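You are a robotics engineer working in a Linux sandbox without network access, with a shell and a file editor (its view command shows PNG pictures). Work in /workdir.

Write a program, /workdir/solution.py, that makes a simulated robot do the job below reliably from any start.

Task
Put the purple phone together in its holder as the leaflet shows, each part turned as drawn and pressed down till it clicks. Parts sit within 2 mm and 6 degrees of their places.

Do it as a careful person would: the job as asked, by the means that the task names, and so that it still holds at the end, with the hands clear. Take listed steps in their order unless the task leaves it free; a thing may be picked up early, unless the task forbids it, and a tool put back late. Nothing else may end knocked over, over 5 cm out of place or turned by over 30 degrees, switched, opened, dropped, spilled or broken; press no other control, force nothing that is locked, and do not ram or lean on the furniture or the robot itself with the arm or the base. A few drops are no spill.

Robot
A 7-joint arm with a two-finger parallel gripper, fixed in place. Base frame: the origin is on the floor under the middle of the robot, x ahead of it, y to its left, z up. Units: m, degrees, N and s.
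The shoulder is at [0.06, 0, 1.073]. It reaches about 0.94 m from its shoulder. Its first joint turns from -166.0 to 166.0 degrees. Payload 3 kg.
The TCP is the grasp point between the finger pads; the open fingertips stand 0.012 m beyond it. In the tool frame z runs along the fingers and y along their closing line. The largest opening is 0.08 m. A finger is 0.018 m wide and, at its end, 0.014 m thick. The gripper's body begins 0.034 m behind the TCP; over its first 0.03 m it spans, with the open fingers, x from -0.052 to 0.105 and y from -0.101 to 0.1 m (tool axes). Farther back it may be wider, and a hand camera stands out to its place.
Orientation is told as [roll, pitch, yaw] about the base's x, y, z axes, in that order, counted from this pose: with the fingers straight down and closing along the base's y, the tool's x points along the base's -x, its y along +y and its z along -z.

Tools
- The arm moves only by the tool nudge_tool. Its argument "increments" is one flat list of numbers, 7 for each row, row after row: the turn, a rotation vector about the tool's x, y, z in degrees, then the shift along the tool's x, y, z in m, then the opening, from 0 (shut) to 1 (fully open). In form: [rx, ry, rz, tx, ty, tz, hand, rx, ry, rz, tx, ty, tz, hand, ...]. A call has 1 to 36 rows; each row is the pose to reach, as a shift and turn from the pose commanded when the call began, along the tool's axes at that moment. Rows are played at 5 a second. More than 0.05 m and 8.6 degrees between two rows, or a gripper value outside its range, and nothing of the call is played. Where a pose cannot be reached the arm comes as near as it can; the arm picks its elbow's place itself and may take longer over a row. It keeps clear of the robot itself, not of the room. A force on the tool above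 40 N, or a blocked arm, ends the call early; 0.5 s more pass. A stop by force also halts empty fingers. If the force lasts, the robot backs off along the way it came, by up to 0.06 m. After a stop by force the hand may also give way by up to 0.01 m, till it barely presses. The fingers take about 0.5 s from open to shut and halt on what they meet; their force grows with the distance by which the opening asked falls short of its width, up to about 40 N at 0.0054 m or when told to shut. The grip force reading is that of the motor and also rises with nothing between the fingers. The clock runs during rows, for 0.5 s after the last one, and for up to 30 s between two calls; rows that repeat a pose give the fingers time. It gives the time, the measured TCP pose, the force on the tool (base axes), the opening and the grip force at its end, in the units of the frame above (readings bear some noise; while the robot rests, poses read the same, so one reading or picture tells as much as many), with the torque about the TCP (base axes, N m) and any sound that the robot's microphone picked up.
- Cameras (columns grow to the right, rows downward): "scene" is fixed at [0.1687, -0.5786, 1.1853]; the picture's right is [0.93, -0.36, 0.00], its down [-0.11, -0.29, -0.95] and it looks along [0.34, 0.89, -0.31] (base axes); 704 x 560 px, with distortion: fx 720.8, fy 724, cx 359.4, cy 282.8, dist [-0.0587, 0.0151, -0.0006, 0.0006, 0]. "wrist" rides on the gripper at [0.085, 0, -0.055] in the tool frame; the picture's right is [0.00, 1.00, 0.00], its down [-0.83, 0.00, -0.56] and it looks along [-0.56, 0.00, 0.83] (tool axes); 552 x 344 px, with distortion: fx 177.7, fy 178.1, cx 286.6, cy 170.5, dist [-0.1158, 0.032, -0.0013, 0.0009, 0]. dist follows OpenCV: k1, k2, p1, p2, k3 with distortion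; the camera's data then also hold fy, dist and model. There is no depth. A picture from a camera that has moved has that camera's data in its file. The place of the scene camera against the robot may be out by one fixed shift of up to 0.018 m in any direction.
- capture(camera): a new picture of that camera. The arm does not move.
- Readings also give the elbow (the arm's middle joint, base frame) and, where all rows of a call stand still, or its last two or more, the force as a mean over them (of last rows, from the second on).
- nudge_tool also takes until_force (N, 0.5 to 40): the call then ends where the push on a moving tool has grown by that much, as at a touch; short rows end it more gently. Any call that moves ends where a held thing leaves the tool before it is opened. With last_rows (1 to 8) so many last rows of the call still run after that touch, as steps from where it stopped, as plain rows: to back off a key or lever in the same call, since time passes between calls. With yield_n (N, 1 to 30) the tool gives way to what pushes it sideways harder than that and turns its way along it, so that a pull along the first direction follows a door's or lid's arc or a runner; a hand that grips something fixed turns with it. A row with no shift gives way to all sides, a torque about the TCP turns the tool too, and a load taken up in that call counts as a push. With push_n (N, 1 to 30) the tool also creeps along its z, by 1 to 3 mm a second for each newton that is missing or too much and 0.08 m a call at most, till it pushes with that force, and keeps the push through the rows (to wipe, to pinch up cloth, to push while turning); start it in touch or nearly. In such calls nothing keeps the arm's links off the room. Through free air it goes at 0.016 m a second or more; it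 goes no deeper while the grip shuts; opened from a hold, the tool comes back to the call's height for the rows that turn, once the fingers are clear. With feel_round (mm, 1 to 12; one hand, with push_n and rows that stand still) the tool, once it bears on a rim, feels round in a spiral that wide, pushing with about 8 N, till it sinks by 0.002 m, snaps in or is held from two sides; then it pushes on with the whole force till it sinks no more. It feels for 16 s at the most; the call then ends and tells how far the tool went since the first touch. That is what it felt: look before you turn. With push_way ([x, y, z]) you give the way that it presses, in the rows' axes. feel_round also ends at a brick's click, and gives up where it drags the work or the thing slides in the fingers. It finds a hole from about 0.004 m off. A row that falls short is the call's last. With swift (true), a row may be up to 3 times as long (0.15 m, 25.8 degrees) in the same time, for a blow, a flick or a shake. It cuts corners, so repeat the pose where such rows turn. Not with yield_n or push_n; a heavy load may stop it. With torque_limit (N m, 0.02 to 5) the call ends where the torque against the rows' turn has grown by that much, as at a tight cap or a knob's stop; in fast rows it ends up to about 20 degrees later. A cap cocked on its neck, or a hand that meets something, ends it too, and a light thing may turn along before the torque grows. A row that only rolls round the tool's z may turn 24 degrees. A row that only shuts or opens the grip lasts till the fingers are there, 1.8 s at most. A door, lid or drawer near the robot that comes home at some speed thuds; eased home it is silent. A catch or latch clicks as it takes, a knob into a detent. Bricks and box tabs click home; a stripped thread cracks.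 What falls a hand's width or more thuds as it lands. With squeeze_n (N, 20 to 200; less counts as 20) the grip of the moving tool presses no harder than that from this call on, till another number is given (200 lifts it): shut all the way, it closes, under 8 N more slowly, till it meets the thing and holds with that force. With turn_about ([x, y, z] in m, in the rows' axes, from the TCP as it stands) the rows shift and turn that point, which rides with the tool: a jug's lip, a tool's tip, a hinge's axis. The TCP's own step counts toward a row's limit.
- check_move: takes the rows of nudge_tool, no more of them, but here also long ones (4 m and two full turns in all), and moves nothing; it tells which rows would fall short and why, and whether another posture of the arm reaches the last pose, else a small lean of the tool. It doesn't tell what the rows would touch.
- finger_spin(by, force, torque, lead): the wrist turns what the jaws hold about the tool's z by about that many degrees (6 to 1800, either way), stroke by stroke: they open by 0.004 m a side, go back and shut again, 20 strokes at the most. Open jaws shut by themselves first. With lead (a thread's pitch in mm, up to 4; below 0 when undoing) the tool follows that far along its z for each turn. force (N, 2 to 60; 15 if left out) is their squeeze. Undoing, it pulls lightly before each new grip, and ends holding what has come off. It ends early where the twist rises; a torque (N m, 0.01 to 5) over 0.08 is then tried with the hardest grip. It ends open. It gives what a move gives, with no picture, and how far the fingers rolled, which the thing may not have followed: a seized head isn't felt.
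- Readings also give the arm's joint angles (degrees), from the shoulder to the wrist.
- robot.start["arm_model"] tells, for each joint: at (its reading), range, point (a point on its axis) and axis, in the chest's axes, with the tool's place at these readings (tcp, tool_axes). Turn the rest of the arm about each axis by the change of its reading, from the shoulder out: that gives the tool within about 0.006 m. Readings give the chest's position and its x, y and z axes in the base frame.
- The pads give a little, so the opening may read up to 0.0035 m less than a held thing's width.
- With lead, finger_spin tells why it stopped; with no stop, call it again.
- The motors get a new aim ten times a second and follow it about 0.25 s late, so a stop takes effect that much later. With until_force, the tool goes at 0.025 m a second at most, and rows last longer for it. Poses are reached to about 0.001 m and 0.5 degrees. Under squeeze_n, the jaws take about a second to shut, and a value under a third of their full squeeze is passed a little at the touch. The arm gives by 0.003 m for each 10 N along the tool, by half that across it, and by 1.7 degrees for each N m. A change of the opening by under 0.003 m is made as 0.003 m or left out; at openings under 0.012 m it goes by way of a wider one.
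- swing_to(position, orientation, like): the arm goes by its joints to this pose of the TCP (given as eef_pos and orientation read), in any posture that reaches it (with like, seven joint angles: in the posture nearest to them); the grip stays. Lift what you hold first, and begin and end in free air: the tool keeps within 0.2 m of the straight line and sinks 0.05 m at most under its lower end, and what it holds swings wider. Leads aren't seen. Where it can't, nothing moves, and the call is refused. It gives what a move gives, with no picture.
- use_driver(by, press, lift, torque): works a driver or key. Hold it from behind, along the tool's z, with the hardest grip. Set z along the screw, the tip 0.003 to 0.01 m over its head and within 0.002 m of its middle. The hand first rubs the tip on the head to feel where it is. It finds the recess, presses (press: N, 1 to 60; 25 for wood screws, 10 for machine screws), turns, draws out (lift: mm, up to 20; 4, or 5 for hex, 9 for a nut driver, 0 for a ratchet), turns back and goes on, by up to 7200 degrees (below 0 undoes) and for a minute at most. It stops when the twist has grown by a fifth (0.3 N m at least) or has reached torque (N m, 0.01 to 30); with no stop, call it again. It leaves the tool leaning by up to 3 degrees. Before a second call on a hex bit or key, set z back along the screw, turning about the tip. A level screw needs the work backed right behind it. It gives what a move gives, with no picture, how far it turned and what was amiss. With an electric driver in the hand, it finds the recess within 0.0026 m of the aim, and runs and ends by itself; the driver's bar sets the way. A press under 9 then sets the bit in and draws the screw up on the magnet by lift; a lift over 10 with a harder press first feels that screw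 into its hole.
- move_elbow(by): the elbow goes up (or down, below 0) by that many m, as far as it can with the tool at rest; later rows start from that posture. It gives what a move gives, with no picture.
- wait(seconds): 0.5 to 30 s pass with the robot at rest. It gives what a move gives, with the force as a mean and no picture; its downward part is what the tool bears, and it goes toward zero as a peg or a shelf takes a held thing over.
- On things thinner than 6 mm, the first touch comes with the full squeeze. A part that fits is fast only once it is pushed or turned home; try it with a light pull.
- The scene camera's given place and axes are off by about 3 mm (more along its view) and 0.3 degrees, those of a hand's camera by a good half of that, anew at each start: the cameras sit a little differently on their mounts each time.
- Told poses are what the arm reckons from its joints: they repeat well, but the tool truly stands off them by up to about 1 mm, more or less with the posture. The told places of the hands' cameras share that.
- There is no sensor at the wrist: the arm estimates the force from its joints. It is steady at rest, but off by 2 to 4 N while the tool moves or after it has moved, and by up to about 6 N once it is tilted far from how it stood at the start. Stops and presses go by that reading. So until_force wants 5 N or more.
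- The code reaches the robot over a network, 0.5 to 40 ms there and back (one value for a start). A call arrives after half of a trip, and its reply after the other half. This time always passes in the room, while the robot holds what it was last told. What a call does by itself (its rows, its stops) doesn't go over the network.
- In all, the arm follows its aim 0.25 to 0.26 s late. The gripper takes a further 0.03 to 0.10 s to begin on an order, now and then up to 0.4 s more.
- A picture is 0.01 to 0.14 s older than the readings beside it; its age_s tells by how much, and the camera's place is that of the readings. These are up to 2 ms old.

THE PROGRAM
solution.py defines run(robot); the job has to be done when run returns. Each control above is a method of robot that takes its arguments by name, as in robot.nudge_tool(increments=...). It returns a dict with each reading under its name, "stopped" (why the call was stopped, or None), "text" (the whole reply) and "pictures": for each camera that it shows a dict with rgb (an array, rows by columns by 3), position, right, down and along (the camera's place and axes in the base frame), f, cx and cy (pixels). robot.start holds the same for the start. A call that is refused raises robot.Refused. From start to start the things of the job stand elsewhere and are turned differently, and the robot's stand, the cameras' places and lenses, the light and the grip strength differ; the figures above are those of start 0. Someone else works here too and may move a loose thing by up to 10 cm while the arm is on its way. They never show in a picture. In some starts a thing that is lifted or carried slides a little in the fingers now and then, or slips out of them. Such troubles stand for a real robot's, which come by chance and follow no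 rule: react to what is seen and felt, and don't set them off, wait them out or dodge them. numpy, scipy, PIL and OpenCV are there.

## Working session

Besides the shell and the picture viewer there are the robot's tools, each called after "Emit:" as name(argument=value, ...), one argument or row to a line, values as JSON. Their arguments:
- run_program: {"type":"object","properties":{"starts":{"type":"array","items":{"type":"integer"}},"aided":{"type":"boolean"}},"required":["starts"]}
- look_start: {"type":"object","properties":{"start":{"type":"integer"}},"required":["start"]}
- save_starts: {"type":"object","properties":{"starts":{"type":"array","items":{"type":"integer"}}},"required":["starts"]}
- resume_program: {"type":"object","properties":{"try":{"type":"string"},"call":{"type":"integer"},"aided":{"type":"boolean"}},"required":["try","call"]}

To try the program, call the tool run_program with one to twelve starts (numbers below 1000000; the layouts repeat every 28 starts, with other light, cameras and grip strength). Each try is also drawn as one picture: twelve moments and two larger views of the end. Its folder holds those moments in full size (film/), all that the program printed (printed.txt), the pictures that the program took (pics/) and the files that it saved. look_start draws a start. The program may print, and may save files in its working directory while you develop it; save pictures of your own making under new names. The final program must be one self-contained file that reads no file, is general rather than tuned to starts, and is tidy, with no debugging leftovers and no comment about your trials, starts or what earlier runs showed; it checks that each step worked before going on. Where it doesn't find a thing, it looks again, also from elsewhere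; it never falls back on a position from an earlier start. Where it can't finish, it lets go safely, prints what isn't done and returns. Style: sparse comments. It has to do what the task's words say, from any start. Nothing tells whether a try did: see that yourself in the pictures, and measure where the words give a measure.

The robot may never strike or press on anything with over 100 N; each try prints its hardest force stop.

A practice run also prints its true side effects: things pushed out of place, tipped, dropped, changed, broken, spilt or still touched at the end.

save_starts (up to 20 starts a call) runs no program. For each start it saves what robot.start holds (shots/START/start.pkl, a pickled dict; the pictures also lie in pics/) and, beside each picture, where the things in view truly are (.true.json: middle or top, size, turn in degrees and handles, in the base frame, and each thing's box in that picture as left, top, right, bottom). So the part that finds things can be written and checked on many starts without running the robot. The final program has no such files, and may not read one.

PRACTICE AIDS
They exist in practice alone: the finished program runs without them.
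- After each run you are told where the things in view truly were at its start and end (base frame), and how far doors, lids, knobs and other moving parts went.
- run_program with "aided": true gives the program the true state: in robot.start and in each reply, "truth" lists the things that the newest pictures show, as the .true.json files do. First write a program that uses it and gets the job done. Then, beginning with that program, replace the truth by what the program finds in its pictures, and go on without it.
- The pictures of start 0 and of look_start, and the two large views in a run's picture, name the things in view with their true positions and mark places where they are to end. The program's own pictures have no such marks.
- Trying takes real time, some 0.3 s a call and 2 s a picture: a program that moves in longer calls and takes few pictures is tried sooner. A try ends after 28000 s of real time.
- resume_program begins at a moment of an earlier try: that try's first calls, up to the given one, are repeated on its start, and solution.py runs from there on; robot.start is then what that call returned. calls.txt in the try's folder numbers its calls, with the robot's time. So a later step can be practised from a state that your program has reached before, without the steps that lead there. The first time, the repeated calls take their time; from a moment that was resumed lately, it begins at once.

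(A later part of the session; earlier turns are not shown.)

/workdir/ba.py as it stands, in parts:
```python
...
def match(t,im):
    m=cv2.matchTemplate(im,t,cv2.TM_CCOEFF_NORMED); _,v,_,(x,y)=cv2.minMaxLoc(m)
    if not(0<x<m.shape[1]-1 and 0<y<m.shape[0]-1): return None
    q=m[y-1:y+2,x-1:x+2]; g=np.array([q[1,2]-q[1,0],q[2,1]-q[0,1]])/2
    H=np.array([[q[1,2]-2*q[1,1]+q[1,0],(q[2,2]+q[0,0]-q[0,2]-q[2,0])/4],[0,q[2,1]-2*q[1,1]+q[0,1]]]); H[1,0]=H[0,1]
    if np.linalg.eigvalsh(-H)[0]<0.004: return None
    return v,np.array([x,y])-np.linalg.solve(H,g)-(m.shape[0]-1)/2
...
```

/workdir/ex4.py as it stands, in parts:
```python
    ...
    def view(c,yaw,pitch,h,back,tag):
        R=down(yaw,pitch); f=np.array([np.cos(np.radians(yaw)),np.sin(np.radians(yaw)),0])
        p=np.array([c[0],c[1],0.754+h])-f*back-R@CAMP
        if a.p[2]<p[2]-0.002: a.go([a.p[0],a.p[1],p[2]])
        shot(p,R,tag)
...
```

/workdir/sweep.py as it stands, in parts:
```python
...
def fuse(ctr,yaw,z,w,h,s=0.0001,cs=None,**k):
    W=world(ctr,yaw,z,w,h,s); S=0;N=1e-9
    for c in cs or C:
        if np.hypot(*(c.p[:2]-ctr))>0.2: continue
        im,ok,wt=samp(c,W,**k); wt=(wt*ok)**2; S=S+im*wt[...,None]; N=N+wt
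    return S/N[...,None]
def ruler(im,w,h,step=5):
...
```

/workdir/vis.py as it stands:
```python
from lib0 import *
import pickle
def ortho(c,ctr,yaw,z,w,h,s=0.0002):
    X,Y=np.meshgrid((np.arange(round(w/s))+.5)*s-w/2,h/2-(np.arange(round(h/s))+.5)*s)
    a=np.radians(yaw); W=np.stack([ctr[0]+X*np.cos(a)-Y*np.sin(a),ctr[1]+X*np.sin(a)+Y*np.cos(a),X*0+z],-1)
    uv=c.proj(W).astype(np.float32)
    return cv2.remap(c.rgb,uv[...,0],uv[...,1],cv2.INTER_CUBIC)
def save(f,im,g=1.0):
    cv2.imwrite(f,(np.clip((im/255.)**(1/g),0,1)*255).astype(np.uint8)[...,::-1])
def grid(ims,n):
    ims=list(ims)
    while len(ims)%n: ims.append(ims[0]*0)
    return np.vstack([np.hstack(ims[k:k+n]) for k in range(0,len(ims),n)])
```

View /workdir/tmp/a.png

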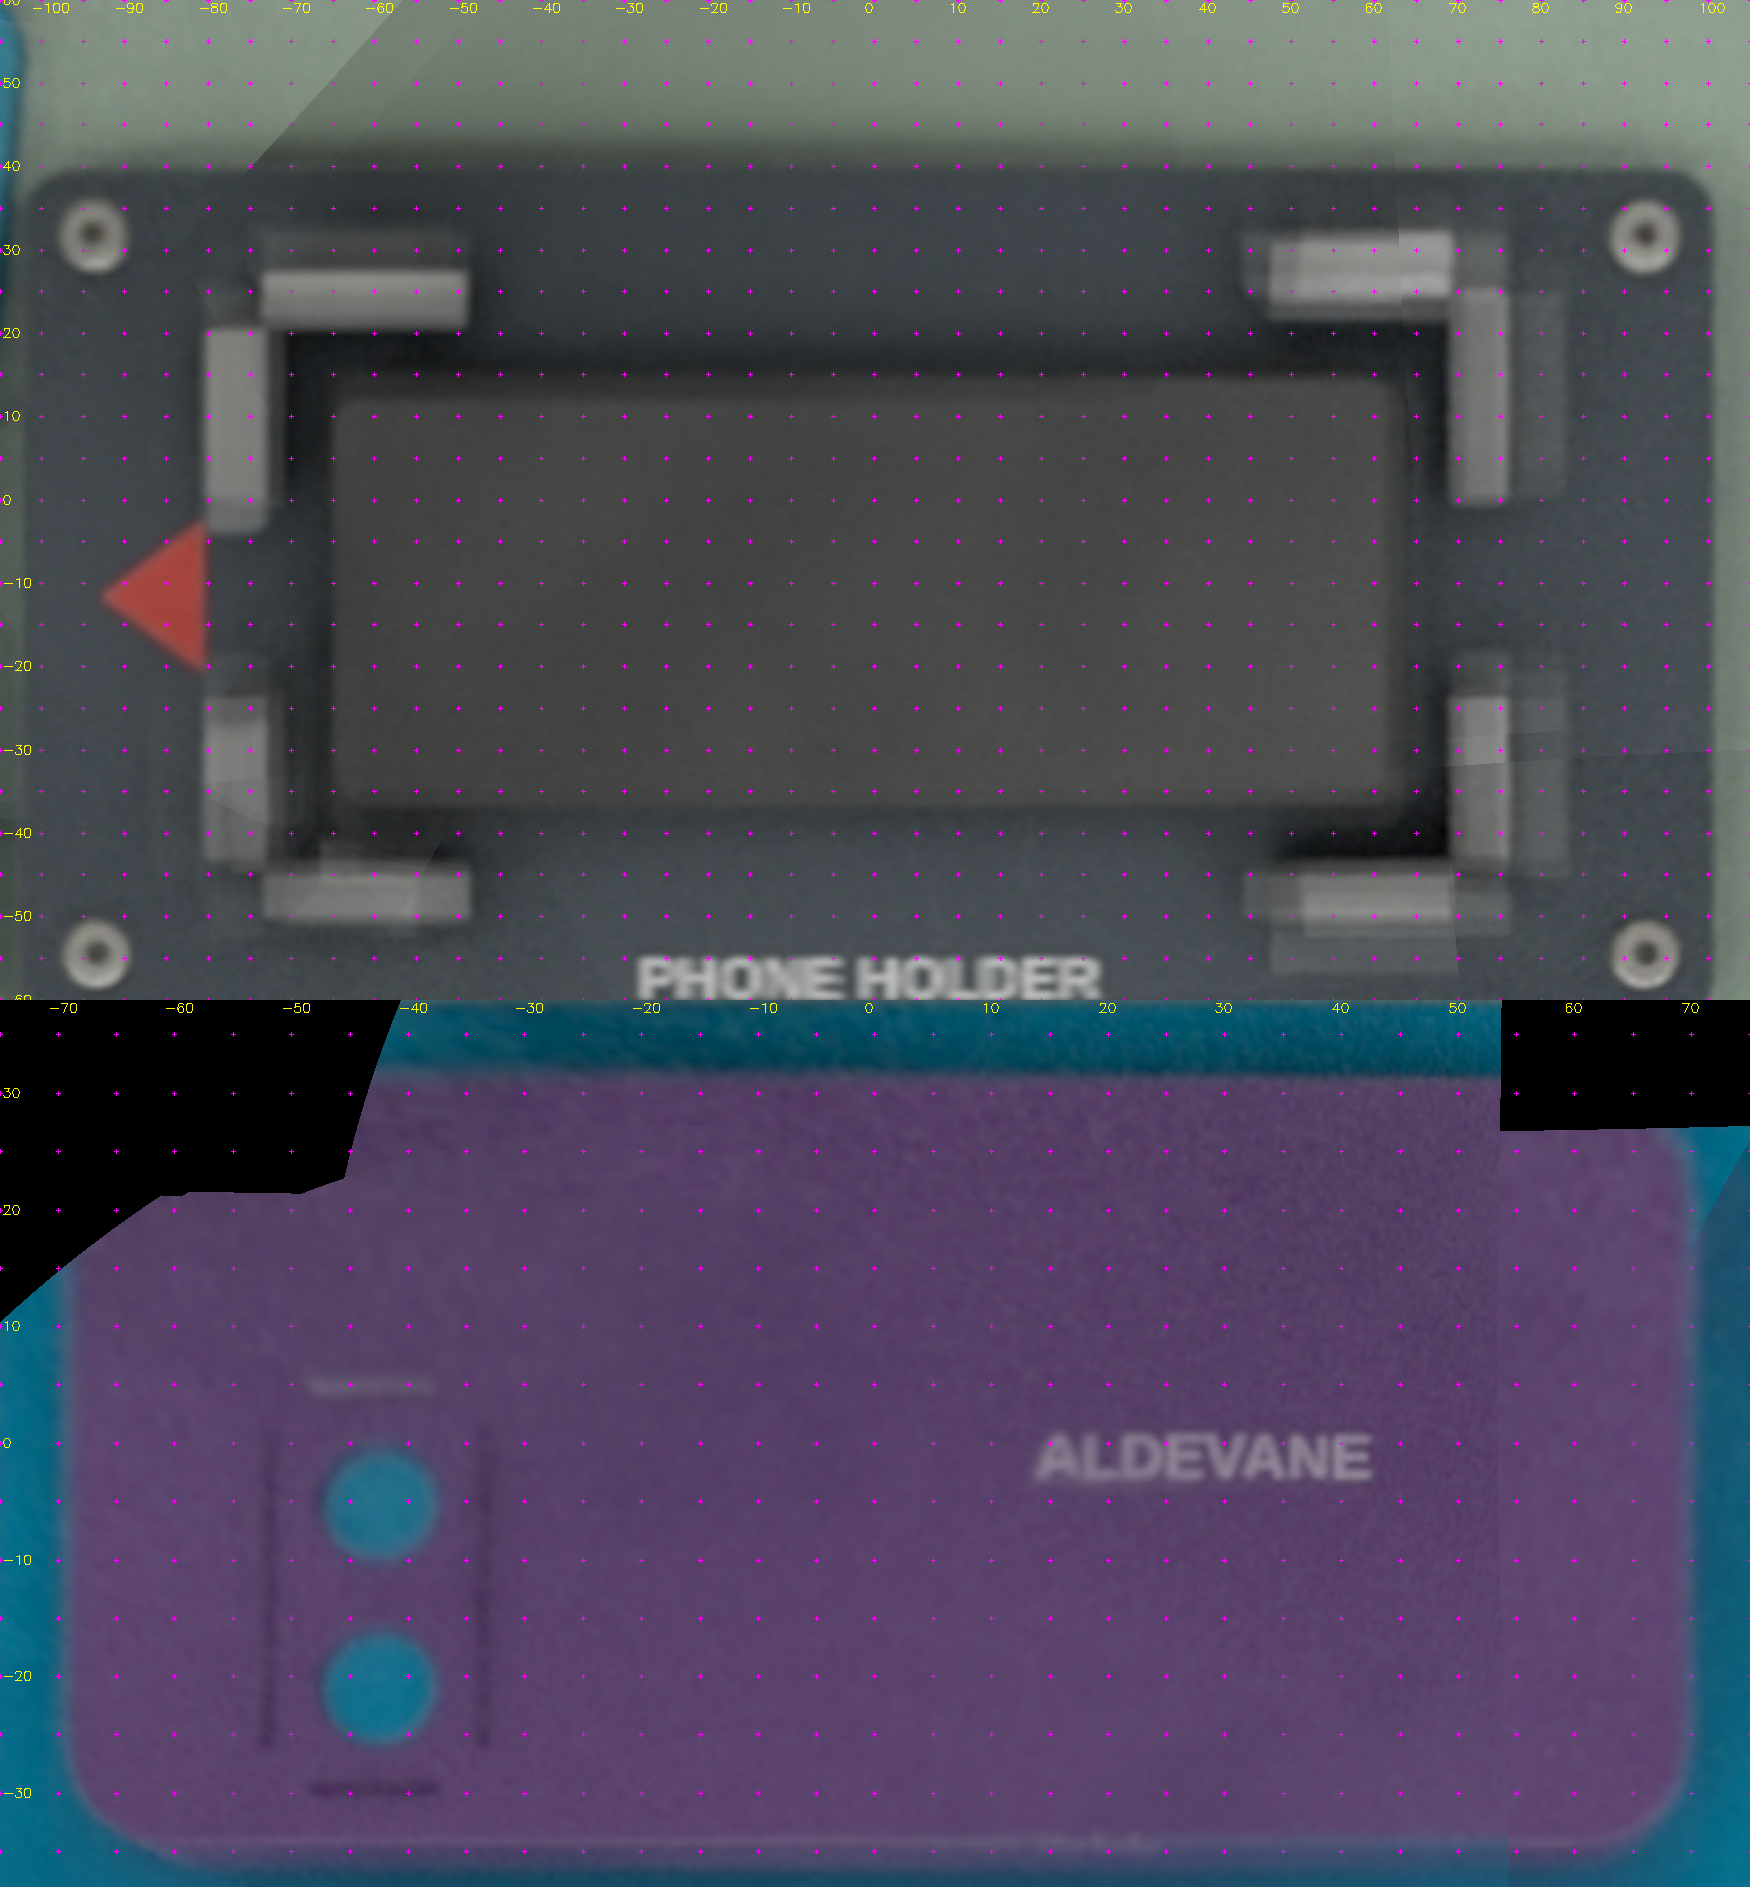

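```bash
cd /workdir; python3 -c "
from sweep import *
m=np.array([0.612,0.045]); yaw=-85.5
Rm=Rot.from_euler('z',yaw,degrees=True).as_matrix()[:2,:2]
ims=[]
hs=[[2,4,4,4],[5,4,4,4],[2,2,1,1],[2,5,2,2]]
for j,y in enumerate((0.047,-0.003,-0.055,-0.107)):
    for i,x in enumerate((-0.081,-0.027,0.027,0.081)):
        ims.append(ruler(fuse(m+Rm@[x,y],yaw,0.751+hs[j][i]*1e-3,0.054 ,0.030,0.00012,minel=0.8),0.054,0.030))
b=np.hstack([ruler(fuse(m+Rm@[x,0.108],yaw,z,0.108,0.046,0.00012),0.108,0.046) for x,z in ((-0.054,0.755),(0.054,0.752))])
cv2.imwrite('tmp/a.png',np.vstack([b,grid(ims,4)])[...,::-1])
"
```

```text
(no output)
```

View /workdir/tmp/a.png

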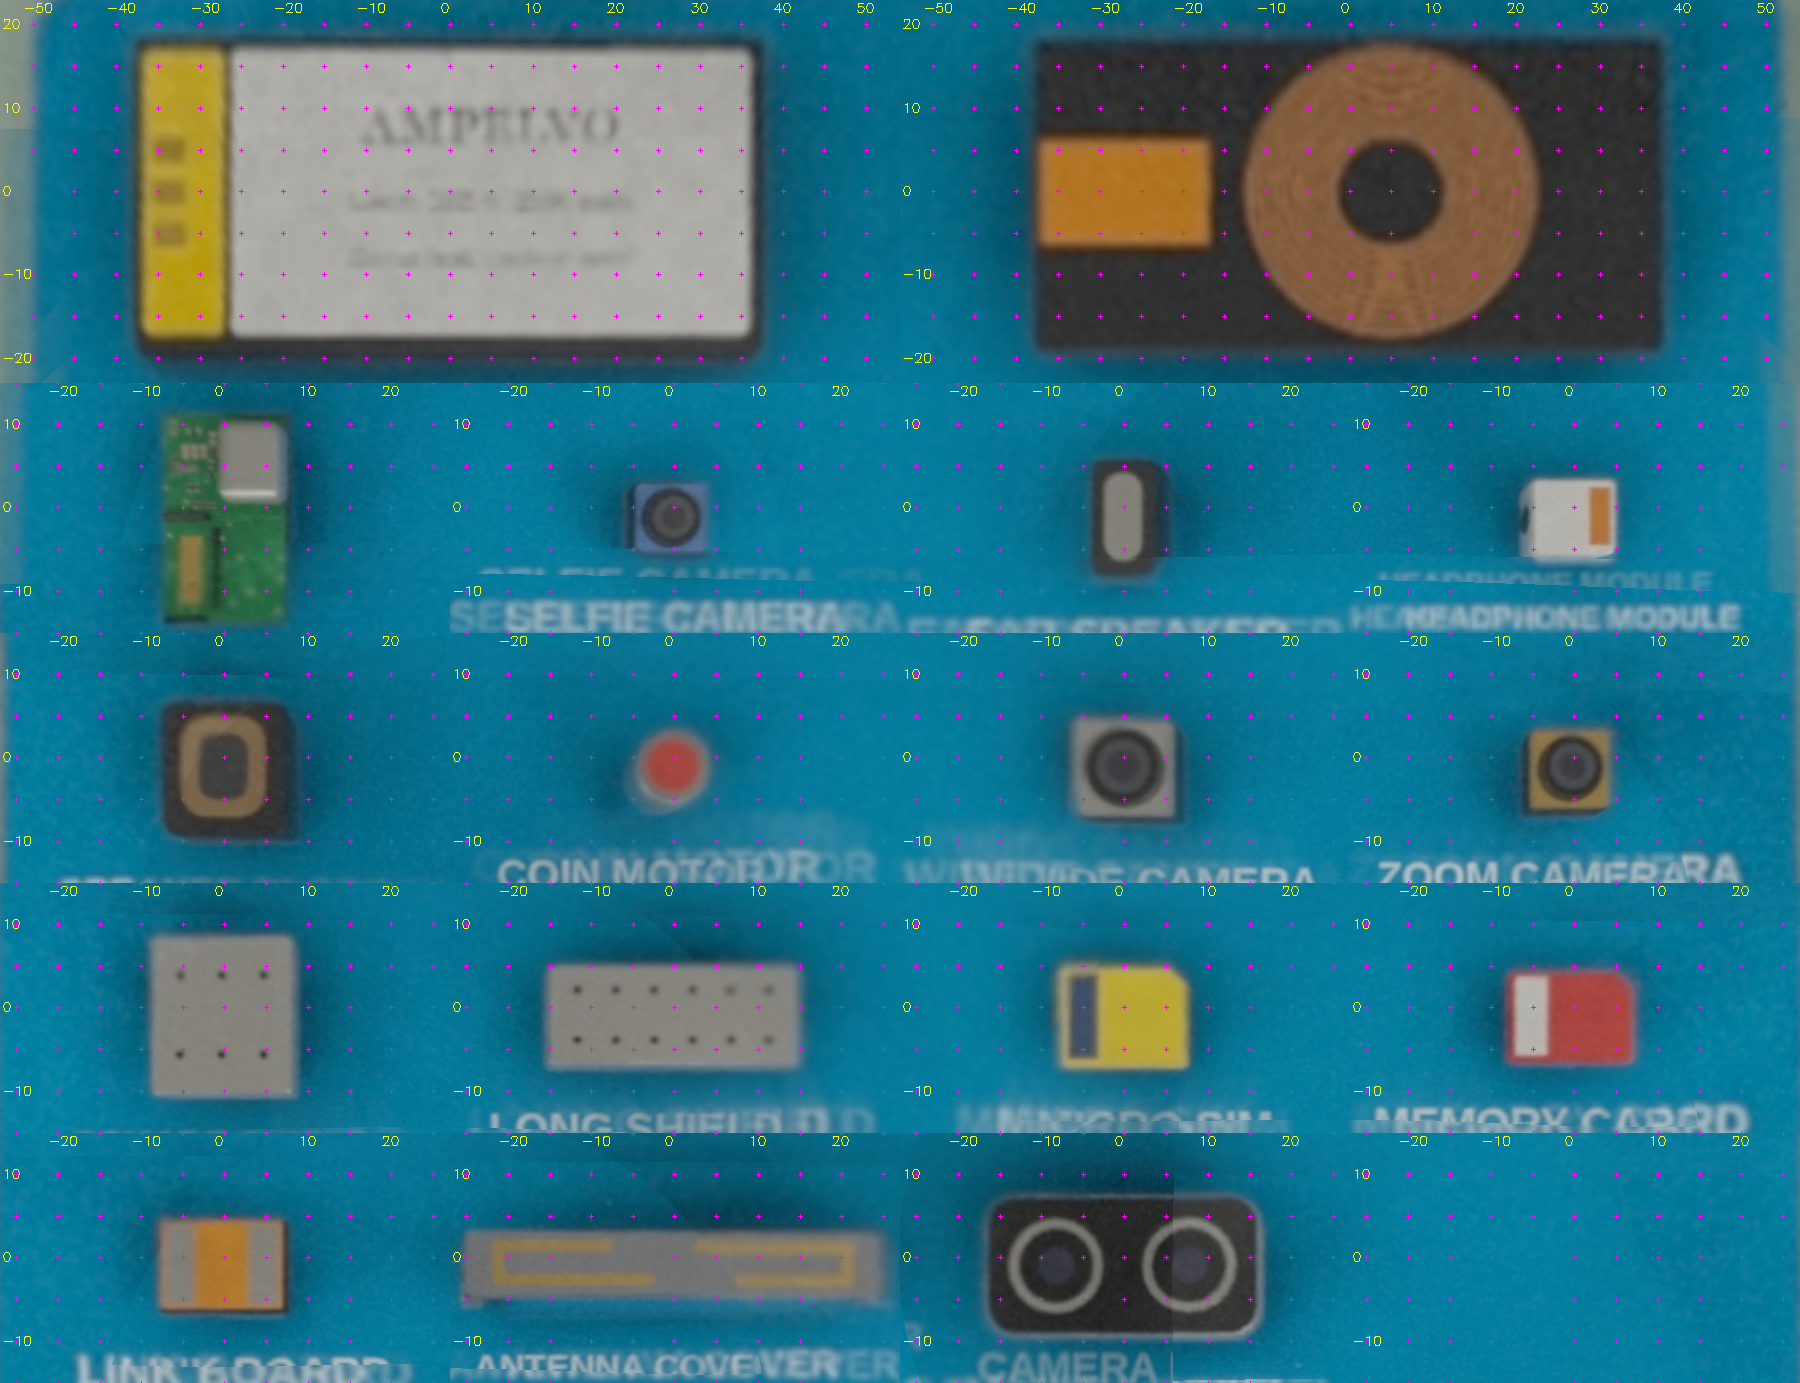

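```bash
cd /workdir
cat > geom.py <<'EOF'
import cv2
import numpy as np
from scipy.spatial.transform import Rotation


def frame(x=0.0, y=0.0, z=0.0, yaw=0.0):
    return twist([x, y, z, 0, 0, yaw])


def twist(v):
    T = np.eye(4)
    T[:3, :3] = Rotation.from_rotvec(v[3:6], degrees=True).as_matrix()
    T[:3, 3] = v[:3]
    return T


def untwist(T):
    return np.r_[T[:3, 3], Rotation.from_matrix(T[:3, :3]).as_rotvec(degrees=True)]


def inv(T):
    return np.linalg.inv(T)


def apply(T, points):
    return np.asarray(points, float) @ T[:3, :3].T + T[:3, 3]


def yaw_of(T):
    return np.degrees(np.arctan2(T[1, 0], T[0, 0]))


def wrap(angle, period=360.0):
    return (angle + period / 2) % period - period / 2
EOF
cat > engine.py <<'EOF'
from geom import *


class View:
    """One picture with its lens and the camera's told pose."""

    rays_of = {}

    def __init__(self, picture):
        self.rgb = picture["rgb"].astype(np.float32)
        self.size = np.array(self.rgb.shape[1::-1])
        u, _, vt = np.linalg.svd(np.array([picture[k] for k in ("right", "down", "along")], float).T)
        self.told = np.eye(4)
        self.told[:3, :3] = u @ vt
        self.told[:3, 3] = np.array(picture["position"]) * 1000
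        self.pose = self.told
        self.focal = np.array([picture["f"], picture.get("fy", picture["f"])], float)
        self.centre = np.array([picture["cx"], picture["cy"]], float)
        self.dist = np.array(picture.get("dist", np.zeros(5)), float)
        self.clear = np.ones(self.rgb.shape[:2], np.float32)

    @property
    def rays(self):
        key = (*self.focal, *self.centre, *self.dist)
        if key not in self.rays_of:
            grid = np.stack(np.meshgrid(*map(np.arange, self.size)), -1).astype(float)
            K = np.array([[self.focal[0], 0, self.centre[0]], [0, self.focal[1], self.centre[1]], [0, 0, 1]])
            flat = cv2.undistortPointsIter(grid.reshape(-1, 1, 2), K, self.dist, None, None, (3, 60, 1e-7))
            self.rays_of[key] = np.dstack([flat.reshape(grid.shape), np.ones(grid.shape[:2])]).astype(np.float32)
        return self.rays_of[key]

    def pixels(self, points):
        """Pixels of points given in the camera's frame."""
        depth = np.maximum(points[..., 2], 1.0)
        x, y = (np.clip(points[..., i] / depth, -3, 3) for i in (0, 1))
        k1, k2, p1, p2, k3 = self.dist
        r2 = x * x + y * y
        gain = 1 + r2 * (k1 + r2 * (k2 + r2 * k3))
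        bent = [x * gain + 2 * p1 * x * y + p2 * (r2 + 2 * x * x), y * gain + p1 * (r2 + 2 * y * y) + 2 * p2 * x * y]
        return np.stack(bent, -1) * self.focal + self.centre

    def box(self, seen, layer, margin):
        """Pixel bounds of a layer of a model whose pose in the camera's frame is `seen`."""
        x, y, w, h, _, z0, z1 = layer[:7]
        corners = [(x + i * w / 2, y + j * h / 2, z) for i in (-1, 0, 1) for j in (-1, 0, 1) for z in (z0, z1)]
        uv = self.pixels(apply(seen, corners))
        return np.r_[np.clip(uv.min(0) - margin, 0, self.size), np.clip(uv.max(0) + margin + 1, 0, self.size)].astype(int)


def outline_distance(px, py, layer):
    x, y, w, h, r = layer[:5]
    qx, qy = np.abs(px - x) - (w / 2 - r), np.abs(py - y) - (h / 2 - r)
    return np.hypot(np.maximum(qx, 0), np.maximum(qy, 0)) + np.minimum(np.maximum(qx, qy), 0) - r


def coverage(distance):
    slope = np.hypot(*np.gradient(distance))
    return np.clip(0.5 - distance / (slope + 1e-6), 0, 1)


def faces(view, seen, model, roi):
    """Yields (colour name, pixel slices within roi, coverage) for each face, back to front."""
    back = inv(seen)
    eye = back[:3, 3].astype(np.float32)
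    rays = view.rays[roi[1]:roi[3], roi[0]:roi[2]] @ back[:3, :3].T.astype(np.float32)
    fall = np.maximum(-rays[..., 2], 0.02)
    sx, sy = rays[..., 0] / fall, rays[..., 1] / fall
    for layer in model:
        z0, z1, colour = layer[5:]
        u0, v0, u1, v1 = np.clip(view.box(seen, layer, 2), np.tile(roi[:2], 2), np.tile(roi[2:], 2)) - np.tile(roi[:2], 2)
        if u1 - u0 < 2 or v1 - v0 < 2:
            continue
        at = np.s_[v0:v1, u0:u1]
        cuts = [outline_distance(eye[0] + sx[at] * (eye[2] - z), eye[1] + sy[at] * (eye[2] - z), layer)
                for z in np.linspace(z1, z0, 1 + min(int(np.ceil(z1 - z0)), 5), dtype=np.float32)]
        if z1 > z0:
            yield colour + " side", at, coverage(np.min(cuts, 0))
        yield colour, at, coverage(cuts[0])


def paint(view, seen, model, roi, colours):
    depth = len(next(iter(colours.values())))
    image = np.zeros((roi[3] - roi[1], roi[2] - roi[0], depth), np.float32)
    for name, at, alpha in faces(view, seen, model, roi):
        image[at] += alpha[..., None] * (colours[name] - image[at])
    return image


def blur(image, sigma):
    return cv2.GaussianBlur(image, (0, 0), sigma).reshape(image.shape) if sigma else image


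class Match:
    """Compares a model with one view by their edges; the faces' colours are taken from the view."""

    SOFTNESS = 0.9

    def __init__(self, view, model, seen, scale, clear=None):
        self.view, self.model, self.scale = view, model, scale
        boxes = np.array([view.box(seen, layer, 8 + 3 * scale) for layer in model])
        self.roi = roi = np.r_[boxes[:, :2].min(0), boxes[:, 2:].max(0)]
        self.usable = (roi[2:] - roi[:2]).min() > 8
        if not self.usable:
            return
        at = np.s_[roi[1]:roi[3], roi[0]:roi[2]]
        self.clear = (view.clear if clear is None else clear)[at][..., None]
        self.spread = np.maximum(blur(self.clear, 2.5 + scale), 1e-3), np.maximum(blur(self.clear, scale), 1e-3)
        self.data = self.edges(view.rgb[at])
        self.names = sorted({layer[7] + side for layer in model for side in ("", " side")[:1 + (layer[6] > layer[5])]})

    def edges(self, image):
        image = image * self.clear
        return (blur(image, self.scale) / self.spread[1] - blur(image, 2.5 + self.scale) / self.spread[0]) * self.clear

    def draw(self, seen, colours):
        return self.edges(blur(paint(self.view, seen, self.model, self.roi, colours), self.SOFTNESS))

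    def compare(self, seen):
        """Solves the colours; returns the weighted residual."""
        basis = self.draw(seen, dict(zip(self.names, np.eye(len(self.names), dtype=np.float32))))
        self.band = np.abs(basis).max(2) > 0.01
        self.basis, data = basis[self.band], self.data[self.band]
        self.weight = np.ones((len(data), 1), np.float32)
        for _ in range(2):
            A = self.basis * self.weight
            colours = np.linalg.solve(A.T @ A + 0.02 * np.eye(len(self.names)), A.T @ (data * self.weight))
            self.drawn = self.basis @ colours
            miss = np.linalg.norm(data - self.drawn, axis=1, keepdims=True)
            self.noise = max(np.median(miss), 1.0) if len(miss) else 1.0
            self.weight = (1 + (miss / (2.5 * self.noise)) ** 2) ** -0.5
        self.colours = dict(zip(self.names, colours.astype(np.float32)))
        self.score = 1 - ((data - self.drawn) ** 2).sum() / ((data ** 2).sum() + 1e-6)
        return ((data - self.drawn) * self.weight / self.noise).ravel()

    def change(self, seen, model=None):
        """Weighted change of the drawing for a nearby pose, less what other colours would explain."""
        step = (self.draw(seen, self.colours)[self.band] - self.drawn) * self.weight
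        A = self.basis * self.weight
        step -= A @ np.linalg.solve(A.T @ A + 0.02 * np.eye(A.shape[1]), A.T @ step)
        return (step / self.noise).ravel()


def fit(items, poses, spread, scales=(2.0, 0.7)):
    """Finds the parameters for which poses(parameters) lays each (view, model) of items onto its picture.

    `spread` is how far each parameter is expected to lie from zero. Returns the parameters and the matches.
    """
    spread = np.asarray(spread, float)
    free = np.flatnonzero(spread)
    values = np.zeros(len(spread))
    for scale in scales:
        matches = [Match(view, model, seen, scale) for (view, model), seen in zip(items, poses(values))]
        used = [i for i, match in enumerate(matches) if match.usable]
        if not used:
            return values, []
        for _ in range(8):
            seen = poses(values)
            residual = np.concatenate([matches[i].compare(seen[i]) for i in used])
            moved = [poses(values + 0.05 * np.eye(len(values))[k]) for k in free]
            J = np.array([np.concatenate([matches[i].change(m[i]) for i in used]) for m in moved]).T / 0.05
            prior = (3 + 3 * scale) ** 2 / spread[free] ** 2
            step = np.linalg.solve(J.T @ J + np.diag(prior), J.T @ residual - prior * values[free])
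            values[free] += step * min(1.0, (0.5 + scale) / np.abs(step).max())
            if np.abs(step).max() < 0.03 * scale:
                break
    return values, [matches[i] for i in used]
EOF
cat > models0.py <<'EOF'
def slab(w,h,r,top,colour,x=0,y=0,foot=0): return (x,y,w,h,r,foot,top,colour)
def mark(x,y,w,h,z,colour,r=0.2): return (x,y,w,h,r,z,z,colour)
def disc(x,y,d,z,colour): return (x,y,d,d,d/2,z,z,colour)
def camera(w,c): return [slab(w,w,0.6,3.0,'black'),mark(0,0,w-.4,w-.4,3.0,c),slab(w*.8,w*.8,w*.4,4,'lens',foot=3.0),disc(0,0,w*.6,4,'glass')]
M=dict(
chassis=[slab(140,66,9,4,'silver'),mark(0,0,135,61,4,'floor',r=7),mark(-43,15.5,16,20,2,'yellow',r=.5),mark(9,8.5,72,33.5,2,'black'),mark(-6.2,-21.2,32,8,2.1,'pink',r=1),
   mark(-61.5,15.7,9,8,2,'grey'),mark(-61.5,0,7,13,2,'grey'),mark(-61.5,-16,8,8,2,'grey'),disc(57.3,23,8,2,'grey'),mark(57.7,8,14,15,2,'grey'),mark(57.5,-15,14,25,2,'grey')],
board=[slab(22,58,.5,1.2,'teal',x=-39),slab(100,16,.5,1.2,'teal',y=-21),mark(-39,17,10.5,12.4,1.55,'chip'),mark(-39,-3,8,8,1.5,'black'),mark(-39,-19,10,10,1.5,'black'),mark(-39,-3,5.7,5.7,1.5,'gold'),mark(-39,-19,5.7,5.7,1.5,'gold'),
   mark(-11,-21,23.5,5.2,1.6,'chip'),slab(13,10,.3,2.75,'chip',x=15.5,y=-21.2,foot=1.2),slab(13,9,.3,2.75,'chip',x=34,y=-21.2,foot=1.2),mark(47.4,-21.2,2.6,8.2,1.75,'gold')],
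port=[slab(15,26,.5,1.2,'green'),mark(-4,-6.3,2.8,8.2,1.75,'gold'),slab(7,9,.8,4.5,'steel',x=3.4,y=7,foot=1.2)],
selfie=camera(9,'blue'),wide=camera(12,'steel'),zoom=camera(10,'brass'),
ear=[slab(8,14,1.5,4,'black'),mark(0,0,4.7,10.8,4,'steel',r=2.2)],
headphone=[slab(10,9,1,4,'white'),mark(3.1,0,2.5,7,4,'orange')],
speaker=[slab(15,16,2,5,'black'),mark(0,0,10.2,12.4,5,'copper',r=3),mark(0,0,5.8,7.8,5,'chip',r=1.8)],
coin=[slab(9,9,4.5,4,'steel'),disc(0,0,6.6,4,'red')],
square=[slab(17,19,.6,2,'steel')],
long=[slab(30,12,.6,2,'steel')],
sim=[slab(15,12,.8,.9,'yellow'),mark(-4.8,0,3.4,9.6,.9,'navy')],
memory=[slab(15,11,.8,1,'red'),mark(-5,0,4,9.6,1,'white')],
link=[slab(15,11,.5,2,'black'),mark(0,0,14.4,10.4,2,'steel'),mark(0,0,6,10.4,2,'orange')],
battery=[slab(76,38,1.5,4,'black'),mark(-32,0,10,35,4,'yellow',r=1),mark(5,0,62,35,4,'white',r=1)],
coil=[slab(75,37,.5,1,'black'),mark(-27,0,21,13,1,'orange'),disc(5,0,35,1,'copper'),disc(5,0,12.4,1,'black')],
antenna=[slab(8,2,.3,4.5,'leg',y=24.3),slab(8,2,.3,4.5,'leg',y=-24.3),slab(8,50.6,.6,5.5,'grey',foot=4.5)],
bezel=[slab(17,33,3.5,2,'steel'),mark(0,0,16,32,2,'black',r=3),disc(0,8,11.4,2,'ring'),disc(0,-8,11.4,2,'ring'),disc(0,8,9.2,2,'black'),disc(0,-8,9.2,2,'black')],
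shell=[slab(140,66,9,5.2,'purple'),disc(-43,-4,9.6,5.0,'hole'),disc(-43,-19.5,9.6,5.0,'hole')],
holder=[slab(203,102.5,6,6,'slate')]+[l for i in(-1,1) for j in (-1,1) for l in (disc(93*i,43.2*j,8,6.3,'screw'),disc(93*i,43.2*j,3,6.3,'recess'))]+[slab(124,50,2,14,'pad',foot=6)]
   +[l for i in(-1,1) for j in (-1,1) for l in (slab(22,6,.3,17,'bracket',x=59*i,y=36.5*j,foot=6),slab(6,22,.3,17,'bracket',x=73.5*i,y=22*j,foot=6))],
)
SM=dict(battery=(-54,108),coil=(54,108),port=(-81,46),selfie=(-27,46),ear=(27,46),headphone=(81,46),speaker=(-81,-4),coin=(-27,-4),wide=(27,-4),zoom=(81,-4),square=(-81,-56),long=(-27,-56),sim=(27,-56),memory=(81,-56),link=(-81,-108),antenna=(-27,-108),bezel=(27,-108))
EOF
cat > refine.py <<'EOF'
from engine import *
from models0 import *
import pickle,sweep,sys,time
V=[]
for p,c in zip(sweep.P,sweep.C):
    v=View(p[1]); v.pose=np.eye(4); v.pose[:3,:3]=c.R.T; v.pose[:3,3]=c.p*1000; v.clear[208:]=0; V.append(v)
mat=frame(612,45,751,-85.5)
POSE={k:mat@frame(x,y,0,90 if k in('antenna','bezel') else 0) for k,(x,y) in SM.items()}
POSE.update(chassis=frame(473,525,751,-95.4),board=frame(567,516.3,751,-95.4),shell=frame(661.6,506.5,751,-95.4),holder=frame(624.6,309.5,740,-90))
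def views_of(k,n=10,rmax=140):
    out=[]
    for v in V:
        s=inv(v.pose)@POSE[k]; uv=v.pixels(s[:3,3]); d=POSE[k][:3,3]-v.pose[:3,3]
        if 60<uv[0]<490 and 15<uv[1]<195 and np.linalg.norm(d)<rmax and s[2,3]>0 and -d[2]/np.linalg.norm(d)>0.5: out.append((np.linalg.norm(d),v))
    return [v for _,v in sorted(out,key=lambda a:a[0])[:n]]
np.set_printoptions(precision=2,suppress=True,linewidth=150)
if __name__=='__main__':
    for k in M:
        vs=views_of(k,rmax=170); t=time.time()
        p,ms=fit([(v,M[k]) for v in vs],lambda p:[inv(v.pose)@POSE[k]@twist(p) for v in vs],[3,3,3,0,0,3])
        each=np.array([fit([(v,M[k])],lambda q:[inv(v.pose)@POSE[k]@twist(p)@twist(q)],[3,3,0,0,0,3],(0.7,))[0][[0,1,5]] for v in vs])
        print(k,len(vs),p[[0,1,2,5]],'score',np.round(np.mean([m.score for m in ms]),2),'sd',each.std(0),round(time.time()-t,1),flush=True)
EOF
python3 refine.py
```

```text
chassis 10 [-0.19 -0.07  0.03 -0.02] score 0.51 sd [0.11 0.15 0.05] 4.8
board 10 [ 0.04 -0.53 -0.07  0.11] score 0.26 sd [0.02 0.07 0.09] 2.8
port 10 [ 0.09 -0.57 -0.2  -2.71] score 0.6 sd [0.08 0.19 0.9 ] 1.6
selfie 10 [-0.18 -0.03  0.08 -0.09] score 0.78 sd [0.11 0.07 0.76] 0.6
wide 10 [-0.24  0.06 -0.05 -0.1 ] score 0.88 sd [0.07 0.09 0.24] 0.5
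zoom 10 [-0.19  0.1  -0.11  0.05] score 0.85 sd [0.19 0.1  0.24] 0.4
ear 10 [-0.2  -0.02 -0.09 -0.05] score 0.89 sd [0.05 0.06 0.36] 0.4
headphone 9 [-0.1  -0.11 -0.03  0.23] score 0.86 sd [0.06 0.06 0.47] 0.3
speaker 10 [-0.24  0.02 -0.13  0.27] score 0.81 sd [0.19 0.08 0.3 ] 0.6
coin 10 [-0.2  -0.06  0.11  0.01] score 0.81 sd [0.16 0.09 0.  ] 0.2
square 10 [-0.22 -0.08  0.32  0.07] score 0.84 sd [0.22 0.13 0.13] 0.2
long 10 [-0.25 -0.    0.21 -0.05] score 0.77 sd [0.1  0.14 0.15] 0.2
sim 10 [-0.29 -0.06 -0.29 -0.08] score 0.87 sd [0.04 0.11 0.39] 0.3
memory 10 [-0.17  0.08 -0.34 -0.52] score 0.89 sd [0.05 0.08 0.37] 0.3
link 5 [-0.34  0.15  0.27  0.08] score 0.92 sd [0.02 0.05 0.09] 0.2
battery 3 [-0.07  0.11 -0.16 -0.01] score 0.87 sd [0.03 0.04 0.07] 0.3
coil 3 [-0.14 -0.09 -0.09 -0.16] score 0.81 sd [0.03 0.03 0.11] 0.2
antenna 10 [ 0.06  0.2  -0.04 -0.04] score 0.56 sd [0.15 0.12 0.2 ] 0.6
bezel 10 [0.09 0.23 0.16 0.01] score 0.81 sd [0.11 0.04 0.16] 0.6
shell 10 [-0.57  0.28 -0.27 -0.23] score 0.32 sd [0.37 0.34 0.29] 3.0
holder 10 [-0.23 -0.15 -0.16  0.01] score 0.54 sd [0.09 0.05 0.05] 7.0
```

```bash
cd /workdir; cat > refine2.py <<'EOF'
from refine import *
def tune(model,vs,T,fix=(),iters=8,idx=(0,1,2,3,6),seen=None):
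    model=[list(l) for l in model]
    par=[(i,j) for i in range(len(model)) for j in idx if (i,j) not in fix]
    def mod(d):
        m=[list(l) for l in model]
        for (i,j),e in zip(par,d):
            flat=model[i][5]==model[i][6]; rnd=abs(model[i][4]*2-model[i][2])<1e-6 and model[i][2]==model[i][3]
            if rnd and j==3: continue
            m[i][j]+=e
            if rnd and j==2: m[i][3]+=e; m[i][4]+=e/2
            if j==6 and flat: m[i][5]+=e
        return [tuple(l) for l in m]
    d=np.zeros(len(par)); S=seen or [inv(v.pose)@T for v in vs]
    for it in range(iters):
        H=np.eye(len(par))*30; g=-30*d; sc=[]
        for v,s in zip(vs,S):
            m=Match(v,mod(d),s,0.6); r=m.compare(s); J=[]; sc.append(m.score)
            for k in range(len(par)):
                m.model=mod(d+0.05*np.eye(len(par))[k]); J.append(m.change(s)/0.05)
            J=np.array(J); H+=J@J.T; g+=J@r
        st=np.linalg.solve(H,g); d+=np.clip(st,-.5,.5)
        if np.abs(st).max()<0.02: break
    return mod(d),np.mean(sc)
def show(k,m,sc):
    print(k,round(sc,2))
    for l in m: print('   ',np.array(l[:7]),l[7])
if __name__=='__main__':
    for k in sys.argv[1:]:
        vs=views_of(k,12,170)
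        p,ms=fit([(v,M[k]) for v in vs],lambda p:[inv(v.pose)@POSE[k]@twist(p) for v in vs],[3,3,0,0,0,3] if k not in SM else [0,0,0,0,0,0.01])
        T=POSE[k]@twist(p) if k not in SM else frame(611.98,45.2,751,-85.5)@frame(*SM[k],0,90 if k in('antenna','bezel') else 0)
        show(k+' '+str(untwist(T)),*tune(M[k],vs,T))
EOF
(python3 refine2.py chassis board shell > tmp/r1.txt &  python3 refine2.py port selfie wide zoom ear headphone speaker coin square long sim memory link battery coil antenna bezel holder > tmp/r2.txt; wait); cat tmp/r1.txt tmp/r2.txt
```

```text
chassis [472.96 525.18 751.    -0.    -0.   -95.43] 0.6
    [ -0.07  -0.13 140.14  66.02   9.     0.     3.29] silver
    [ -0.12  -0.08 135.26  61.37   7.     4.64   4.64] floor
    [-42.95  15.85  15.8   19.72   0.5    1.88   1.88] yellow
    [ 8.98  8.84 71.83 33.81  0.2   1.79  1.79] black
    [ -6.05 -21.11  32.09   8.03   1.     1.86   1.86] pink
    [-61.49  15.72   8.82   7.7    0.2    2.48   2.48] grey
    [-61.45  -0.02   6.8   12.81   0.2    1.83   1.83] grey
    [-61.5  -16.12   7.66   8.02   0.2    2.09   2.09] grey
    [57.42 23.61  7.63  7.63  3.82  1.87  1.87] grey
    [57.86  8.21 13.54 15.15  0.2   1.98  1.98] grey
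    [ 57.43 -14.72  13.59  24.33   0.2    1.72   1.72] grey
board [566.46 516.31 751.    -0.    -0.   -95.28] 0.28
    [-38.83  -0.07  22.    57.81   0.5    0.     1.34] teal
    [ -0.13 -21.04  98.58  15.84   0.5    0.     1.59] teal
    [-38.88  17.    10.56  12.56   0.2    1.45   1.45] chip
    [-39.04  -3.03   8.72   8.66   0.2    1.92   1.92] black
    [-39.03 -18.9   10.87  10.64   0.2    2.11   2.11] black
    [-38.97  -3.02   5.43   5.4    0.2    1.32   1.32] gold
    [-39.04 -18.99   5.4    5.37   0.2    1.4    1.4 ] gold
    [-11.05 -21.06  23.48   5.45   0.2    1.4    1.4 ] chip
    [ 15.54 -21.01  13.22   9.97   0.3    1.2    3.46] chip
    [ 34.01 -21.03  12.92   8.66   0.3    1.2    3.21] chip
    [ 47.45 -21.24   2.66   8.1    0.2    1.42   1.42] gold
shell [661.84 507.   751.    -0.    -0.   -95.55] 0.32
    [ -0.14  -0.03 140.52  66.24   9.     0.     4.76] purple
    [-43.05  -3.02   9.41   9.41   4.71   4.49   4.49] hole
    [-43.13 -18.93   9.45   9.45   4.73   4.36   4.36] hole
port [651.48 129.56 751.     0.     0.   -85.5 ] 0.66
    [ 0.1  -0.12 15.07 25.35  0.5   0.    1.28] green
    [-3.95 -6.4   2.72  8.3   0.2   1.59  1.59] gold
    [4.02 6.17 6.84 8.62 0.8  1.2  4.03] steel
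selfie [655.72  75.73 751.     0.     0.   -85.5 ] 0.83
    [ 0.07 -0.06  8.71  8.83  0.6   0.    3.02] black
    [ 0.03 -0.05  8.59  8.51  0.2   3.29  3.29] blue
    [-0.03 -0.09  7.03  7.03  3.51  3.    3.7 ] lens
    [ 0.01 -0.04  4.99  4.99  2.5   4.01  4.01] glass
wide [610.11  17.97 751.     0.     0.   -85.5 ] 0.89
    [-0.02  0.11 12.04 12.07  0.6   0.    2.77] black
    [-0.04  0.09 11.81 11.78  0.2   3.03  3.03] steel
    [-0.03 -0.01  9.33  9.33  4.66  3.    3.51] lens
    [-0.14  0.13  6.71  6.71  3.35  3.66  3.66] glass
zoom [614.35 -35.86 751.     0.     0.   -85.5 ] 0.89
    [0.05 0.16 9.81 9.87 0.6  0.   3.26] black
    [-0.02  0.07  9.4   9.32  0.2   2.79  2.79] brass
    [-0.04  0.03  7.7   7.7   3.85  3.    3.38] lens
    [0.01 0.14 5.6  5.6  2.8  3.55 3.55] glass
ear [659.96  21.89 751.     0.     0.   -85.5 ] 0.92
    [-0.01 -0.03  7.73 13.82  1.5   0.    3.77] black
    [-0.01 -0.03  4.61 10.52  2.2   4.04  4.04] steel
headphone [664.19 -31.94 751.     0.     0.   -85.5 ] 0.87
    [ 0.08 -0.1  10.13  9.12  1.    0.    3.84] white
    [3.2  0.   2.46 6.87 0.2  4.04 4.04] orange
speaker [601.64 125.64 751.     0.     0.   -85.5 ] 0.84
    [-0.03  0.   14.81 15.8   2.    0.    4.58] black
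    [-0.04 -0.   10.1  12.06  3.    4.96  4.96] copper
    [-0.01 -0.    5.86  7.84  1.8   5.    5.  ] chip
coin [605.87  71.8  751.     0.     0.   -85.5 ] 0.81
    [ 0.01 -0.05  9.01  9.01  4.51  0.    3.85] steel
    [-0.03 -0.04  6.38  6.38  3.19  4.23  4.23] red
square [549.8  121.56 751.     0.     0.   -85.5 ] 0.81
    [-0.07 -0.03 17.01 19.16  0.6   0.    2.19] steel
long [554.03  67.72 751.     0.     0.   -85.5 ] 0.77
    [-0.04  0.01 29.94 12.12  0.6   0.    2.13] steel
sim [558.27  13.89 751.     0.     0.   -85.5 ] 0.89
    [-0.04 -0.03 15.09 12.12  0.8   0.    0.5 ] yellow
    [-4.93  0.1   3.49 10.21  0.2   0.64  0.64] navy
memory [562.51 -39.94 751.     0.     0.   -85.5 ] 0.86
    [-0.06  0.09 15.27 11.26  0.8   0.    0.4 ] red
    [-4.95  0.16  4.02  9.64  0.2   0.69  0.69] white
link [497.96 117.48 751.     0.     0.   -85.5 ] 0.92
    [-0.14  0.15 15.01 10.94  0.5   0.    2.22] black
    [-0.14  0.15 14.74 10.62  0.2   2.38  2.38] steel
    [-0.07  0.03  6.3   9.93  0.2   2.35  2.35] orange
battery [715.41 107.51 751.     0.     0.   -85.5 ] 0.91
    [-0.01 -0.32 75.38 37.46  1.5   0.    4.1 ] black
    [-31.94   0.02   9.82  34.31   1.     3.73   3.73] yellow
    [ 5.1  -0.07 62.44 34.45  1.    3.88  3.88] white
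coil [723.88  -0.16 751.     0.     0.   -85.5 ] 0.83
    [-0.02 -0.16 75.58 37.58  0.5   0.    0.79] black
    [-26.87  -0.07  20.34  12.46   0.2    0.96   0.96] orange
    [ 5.11 -0.   35.1  35.1  17.55  0.87  0.87] copper
    [ 5.11 -0.   12.73 12.73  6.36  0.9   0.9 ] black
antenna [502.19  63.64 751.     0.     0.     4.5 ] 0.56
    [-0.05 23.93  7.38  2.78  0.3   0.    4.42] leg
    [  0.05 -23.98   7.64   2.38   0.3    0.     4.65] leg
    [ 0.07  0.07  7.58 49.85  0.6   4.5   5.74] grey
bezel [506.43   9.81 751.     0.     0.     4.5 ] 0.81
    [-0.04  0.   17.06 32.9   3.5   0.    1.93] steel
    [ 0.07  0.03 16.18 32.26  3.    2.22  2.22] black
    [ 0.09  8.08 11.2  11.2   5.6   2.12  2.12] ring
    [ 0.11 -7.92 11.14 11.14  5.57  2.13  2.13] ring
    [0.07 8.02 9.02 9.02 4.51 2.15 2.15] black
    [ 0.07 -7.95  9.08  9.08  4.54  2.14  2.14] black
holder [624.46 309.73 740.     0.     0.   -89.99] 0.67
    [ -0.03   0.31 203.74 103.36   6.     0.     5.24] slate
    [-93.03 -43.28   7.64   7.64   3.82   6.98   6.98] screw
    [-93.08 -43.05   3.01   3.01   1.51   7.24   7.24] recess
    [-92.77  42.71   7.47   7.47   3.73   7.17   7.17] screw
    [-92.79  42.88   3.87   3.87   1.94   7.3    7.3 ] recess
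    [ 92.93 -43.13   7.84   7.84   3.92   6.97   6.97] screw
    [ 92.91 -42.91   3.11   3.11   1.55   7.34   7.34] recess
    [92.99 42.64  7.8   7.8   3.9   6.79  6.79] screw
    [93.   42.83  3.66  3.66  1.83  7.21  7.21] recess
    [ -0.06  -0.15 125.78  50.04   2.     6.    13.53] pad
    [-59.17 -36.4   22.27   6.08   0.3    6.    16.76] bracket
    [-73.15 -21.97   7.    22.29   0.3    6.    16.78] bracket
    [-59.05  36.37  22.33   6.55   0.3    6.    16.27] bracket
    [-73.05  22.03   6.86  22.28   0.3    6.    16.83] bracket
    [ 59.07 -36.4   22.33   5.93   0.3    6.    16.81] bracket
    [ 73.25 -21.98   6.3   22.1    0.3    6.    16.96] bracket
    [59.27 36.3  22.75  6.91  0.3   6.   16.04] bracket
    [73.25 21.92  6.39 22.3   0.3   6.   16.91] bracket
```

```bash
cd /workdir; cat > arm0.py <<'EOF'
np.set_printoptions(precision=2,suppress=True,linewidth=170)
FLIP=np.diag([-1.,1,-1,1])
def tool(x,y,z,yaw): return frame(x,y,z,yaw)@FLIP
class Arm:
    def __init__(s,robot):
        s.r=robot; s.take(robot.start); s.gap=min(80.,robot.start['gripper_width']*1000)
    def take(s,o):
        s.o=o; T=np.eye(4); T[:3,:3]=Rotation.from_euler('xyz',o['orientation'],degrees=True).as_matrix(); T[:3,3]=np.array(o['eef_pos'])*1000
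        s.T=T@FLIP; s.width=o['gripper_width']*1000; s.f=np.array(o['force']); return o
    def rows(s,rows,**kw):
        return s.take(s.r.nudge_tool(increments=[float(x) for r in rows for x in (*r[3:6],*(np.array(r[:3])/1000),s.gap/80)],**kw))
    def go(s,T,gap=None,step=35,turn=7.5,hold=1,**kw):
        if gap is not None: s.gap=gap
        while True:
            d=untwist(inv(s.T)@T)
            n=max(1,int(np.ceil(max(np.linalg.norm(d[:3])/step,np.linalg.norm(d[3:])/turn))))
            m=min(n,36-hold); rows=[d*k/n for k in range(1,m+1)]
            o=s.rows(rows+[rows[-1]]*hold,**kw)
            if m==n or o['stopped']: return o
    def err(s,T): return untwist(inv(T)@s.T)
    def grip(s,gap,**kw):
        s.gap=gap; return s.rows([np.zeros(6)],**kw)
EOF
cat > ex5.py <<'EOF'
def run(robot):
    a=Arm(robot)
    H=frame(624.46,309.73,753.6,-90)
    a.go(H@tool(0,0,80,0)); print(a.o['joint angles'])
    for k,T in enumerate([H@tool(0,0,40,0),H@tool(0,0,20,0),H@tool(30,10,30,90)]):
        a.go(T); print('go',a.err(T),a.f)
        for i in range(4):
            a.go(T,hold=0); print('  fix',a.err(T),a.f)
        a.take(robot.wait(seconds=1)); print('  wait',a.err(T),a.f)
    print('tiny steps')
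    for ax in (0,1,2):
        for sg in (1,-1):
            for i in range(4):
                a.rows([np.eye(6)[ax]*0.25*sg]); print(ax,sg,a.err(T))
    print('descents')
    for i in range(2):
        for dz in (5,5,-10):
            a.rows([np.eye(6)[2]*dz*f for f in (.5,1)]); print(dz,a.err(T),a.f)
    o=a.grip(0); print(o['text'])
    T=H@tool(0,0,16,0); a.go(T); a.go(T); print(a.err(T),a.f)
    o=a.go(H@tool(0,0,8,0),step=0.5,until_force=5); print(o['text'],a.err(T))
    for i in range(5):
        a.rows([np.eye(6)[2]*1.0]*3); print(a.err(T),a.f,a.o['stopped'])
    for i in range(7):
        a.rows([np.eye(6)[2]*-1.0]*3); print(a.err(T),a.f,a.o['stopped'])
    o=a.rows([np.zeros(6)]*10,push_n=15); print(o['text'],a.err(T))
    a.go(H@tool(0,0,60,0)); print(a.err(H@tool(0,0,60,0)))
    import pickle; pics=[]
    for g in (0,10,20,40,60,80):
        a.grip(g); print(g,a.width,a.o['grip_force']); pics.append((a.width,robot.capture(camera='wrist')['pictures']['wrist']))
    pickle.dump(pics,open('ex5.pkl','wb'))
EOF
cat geom.py arm0.py ex5.py > solution.py
```

```text
(no output)
```

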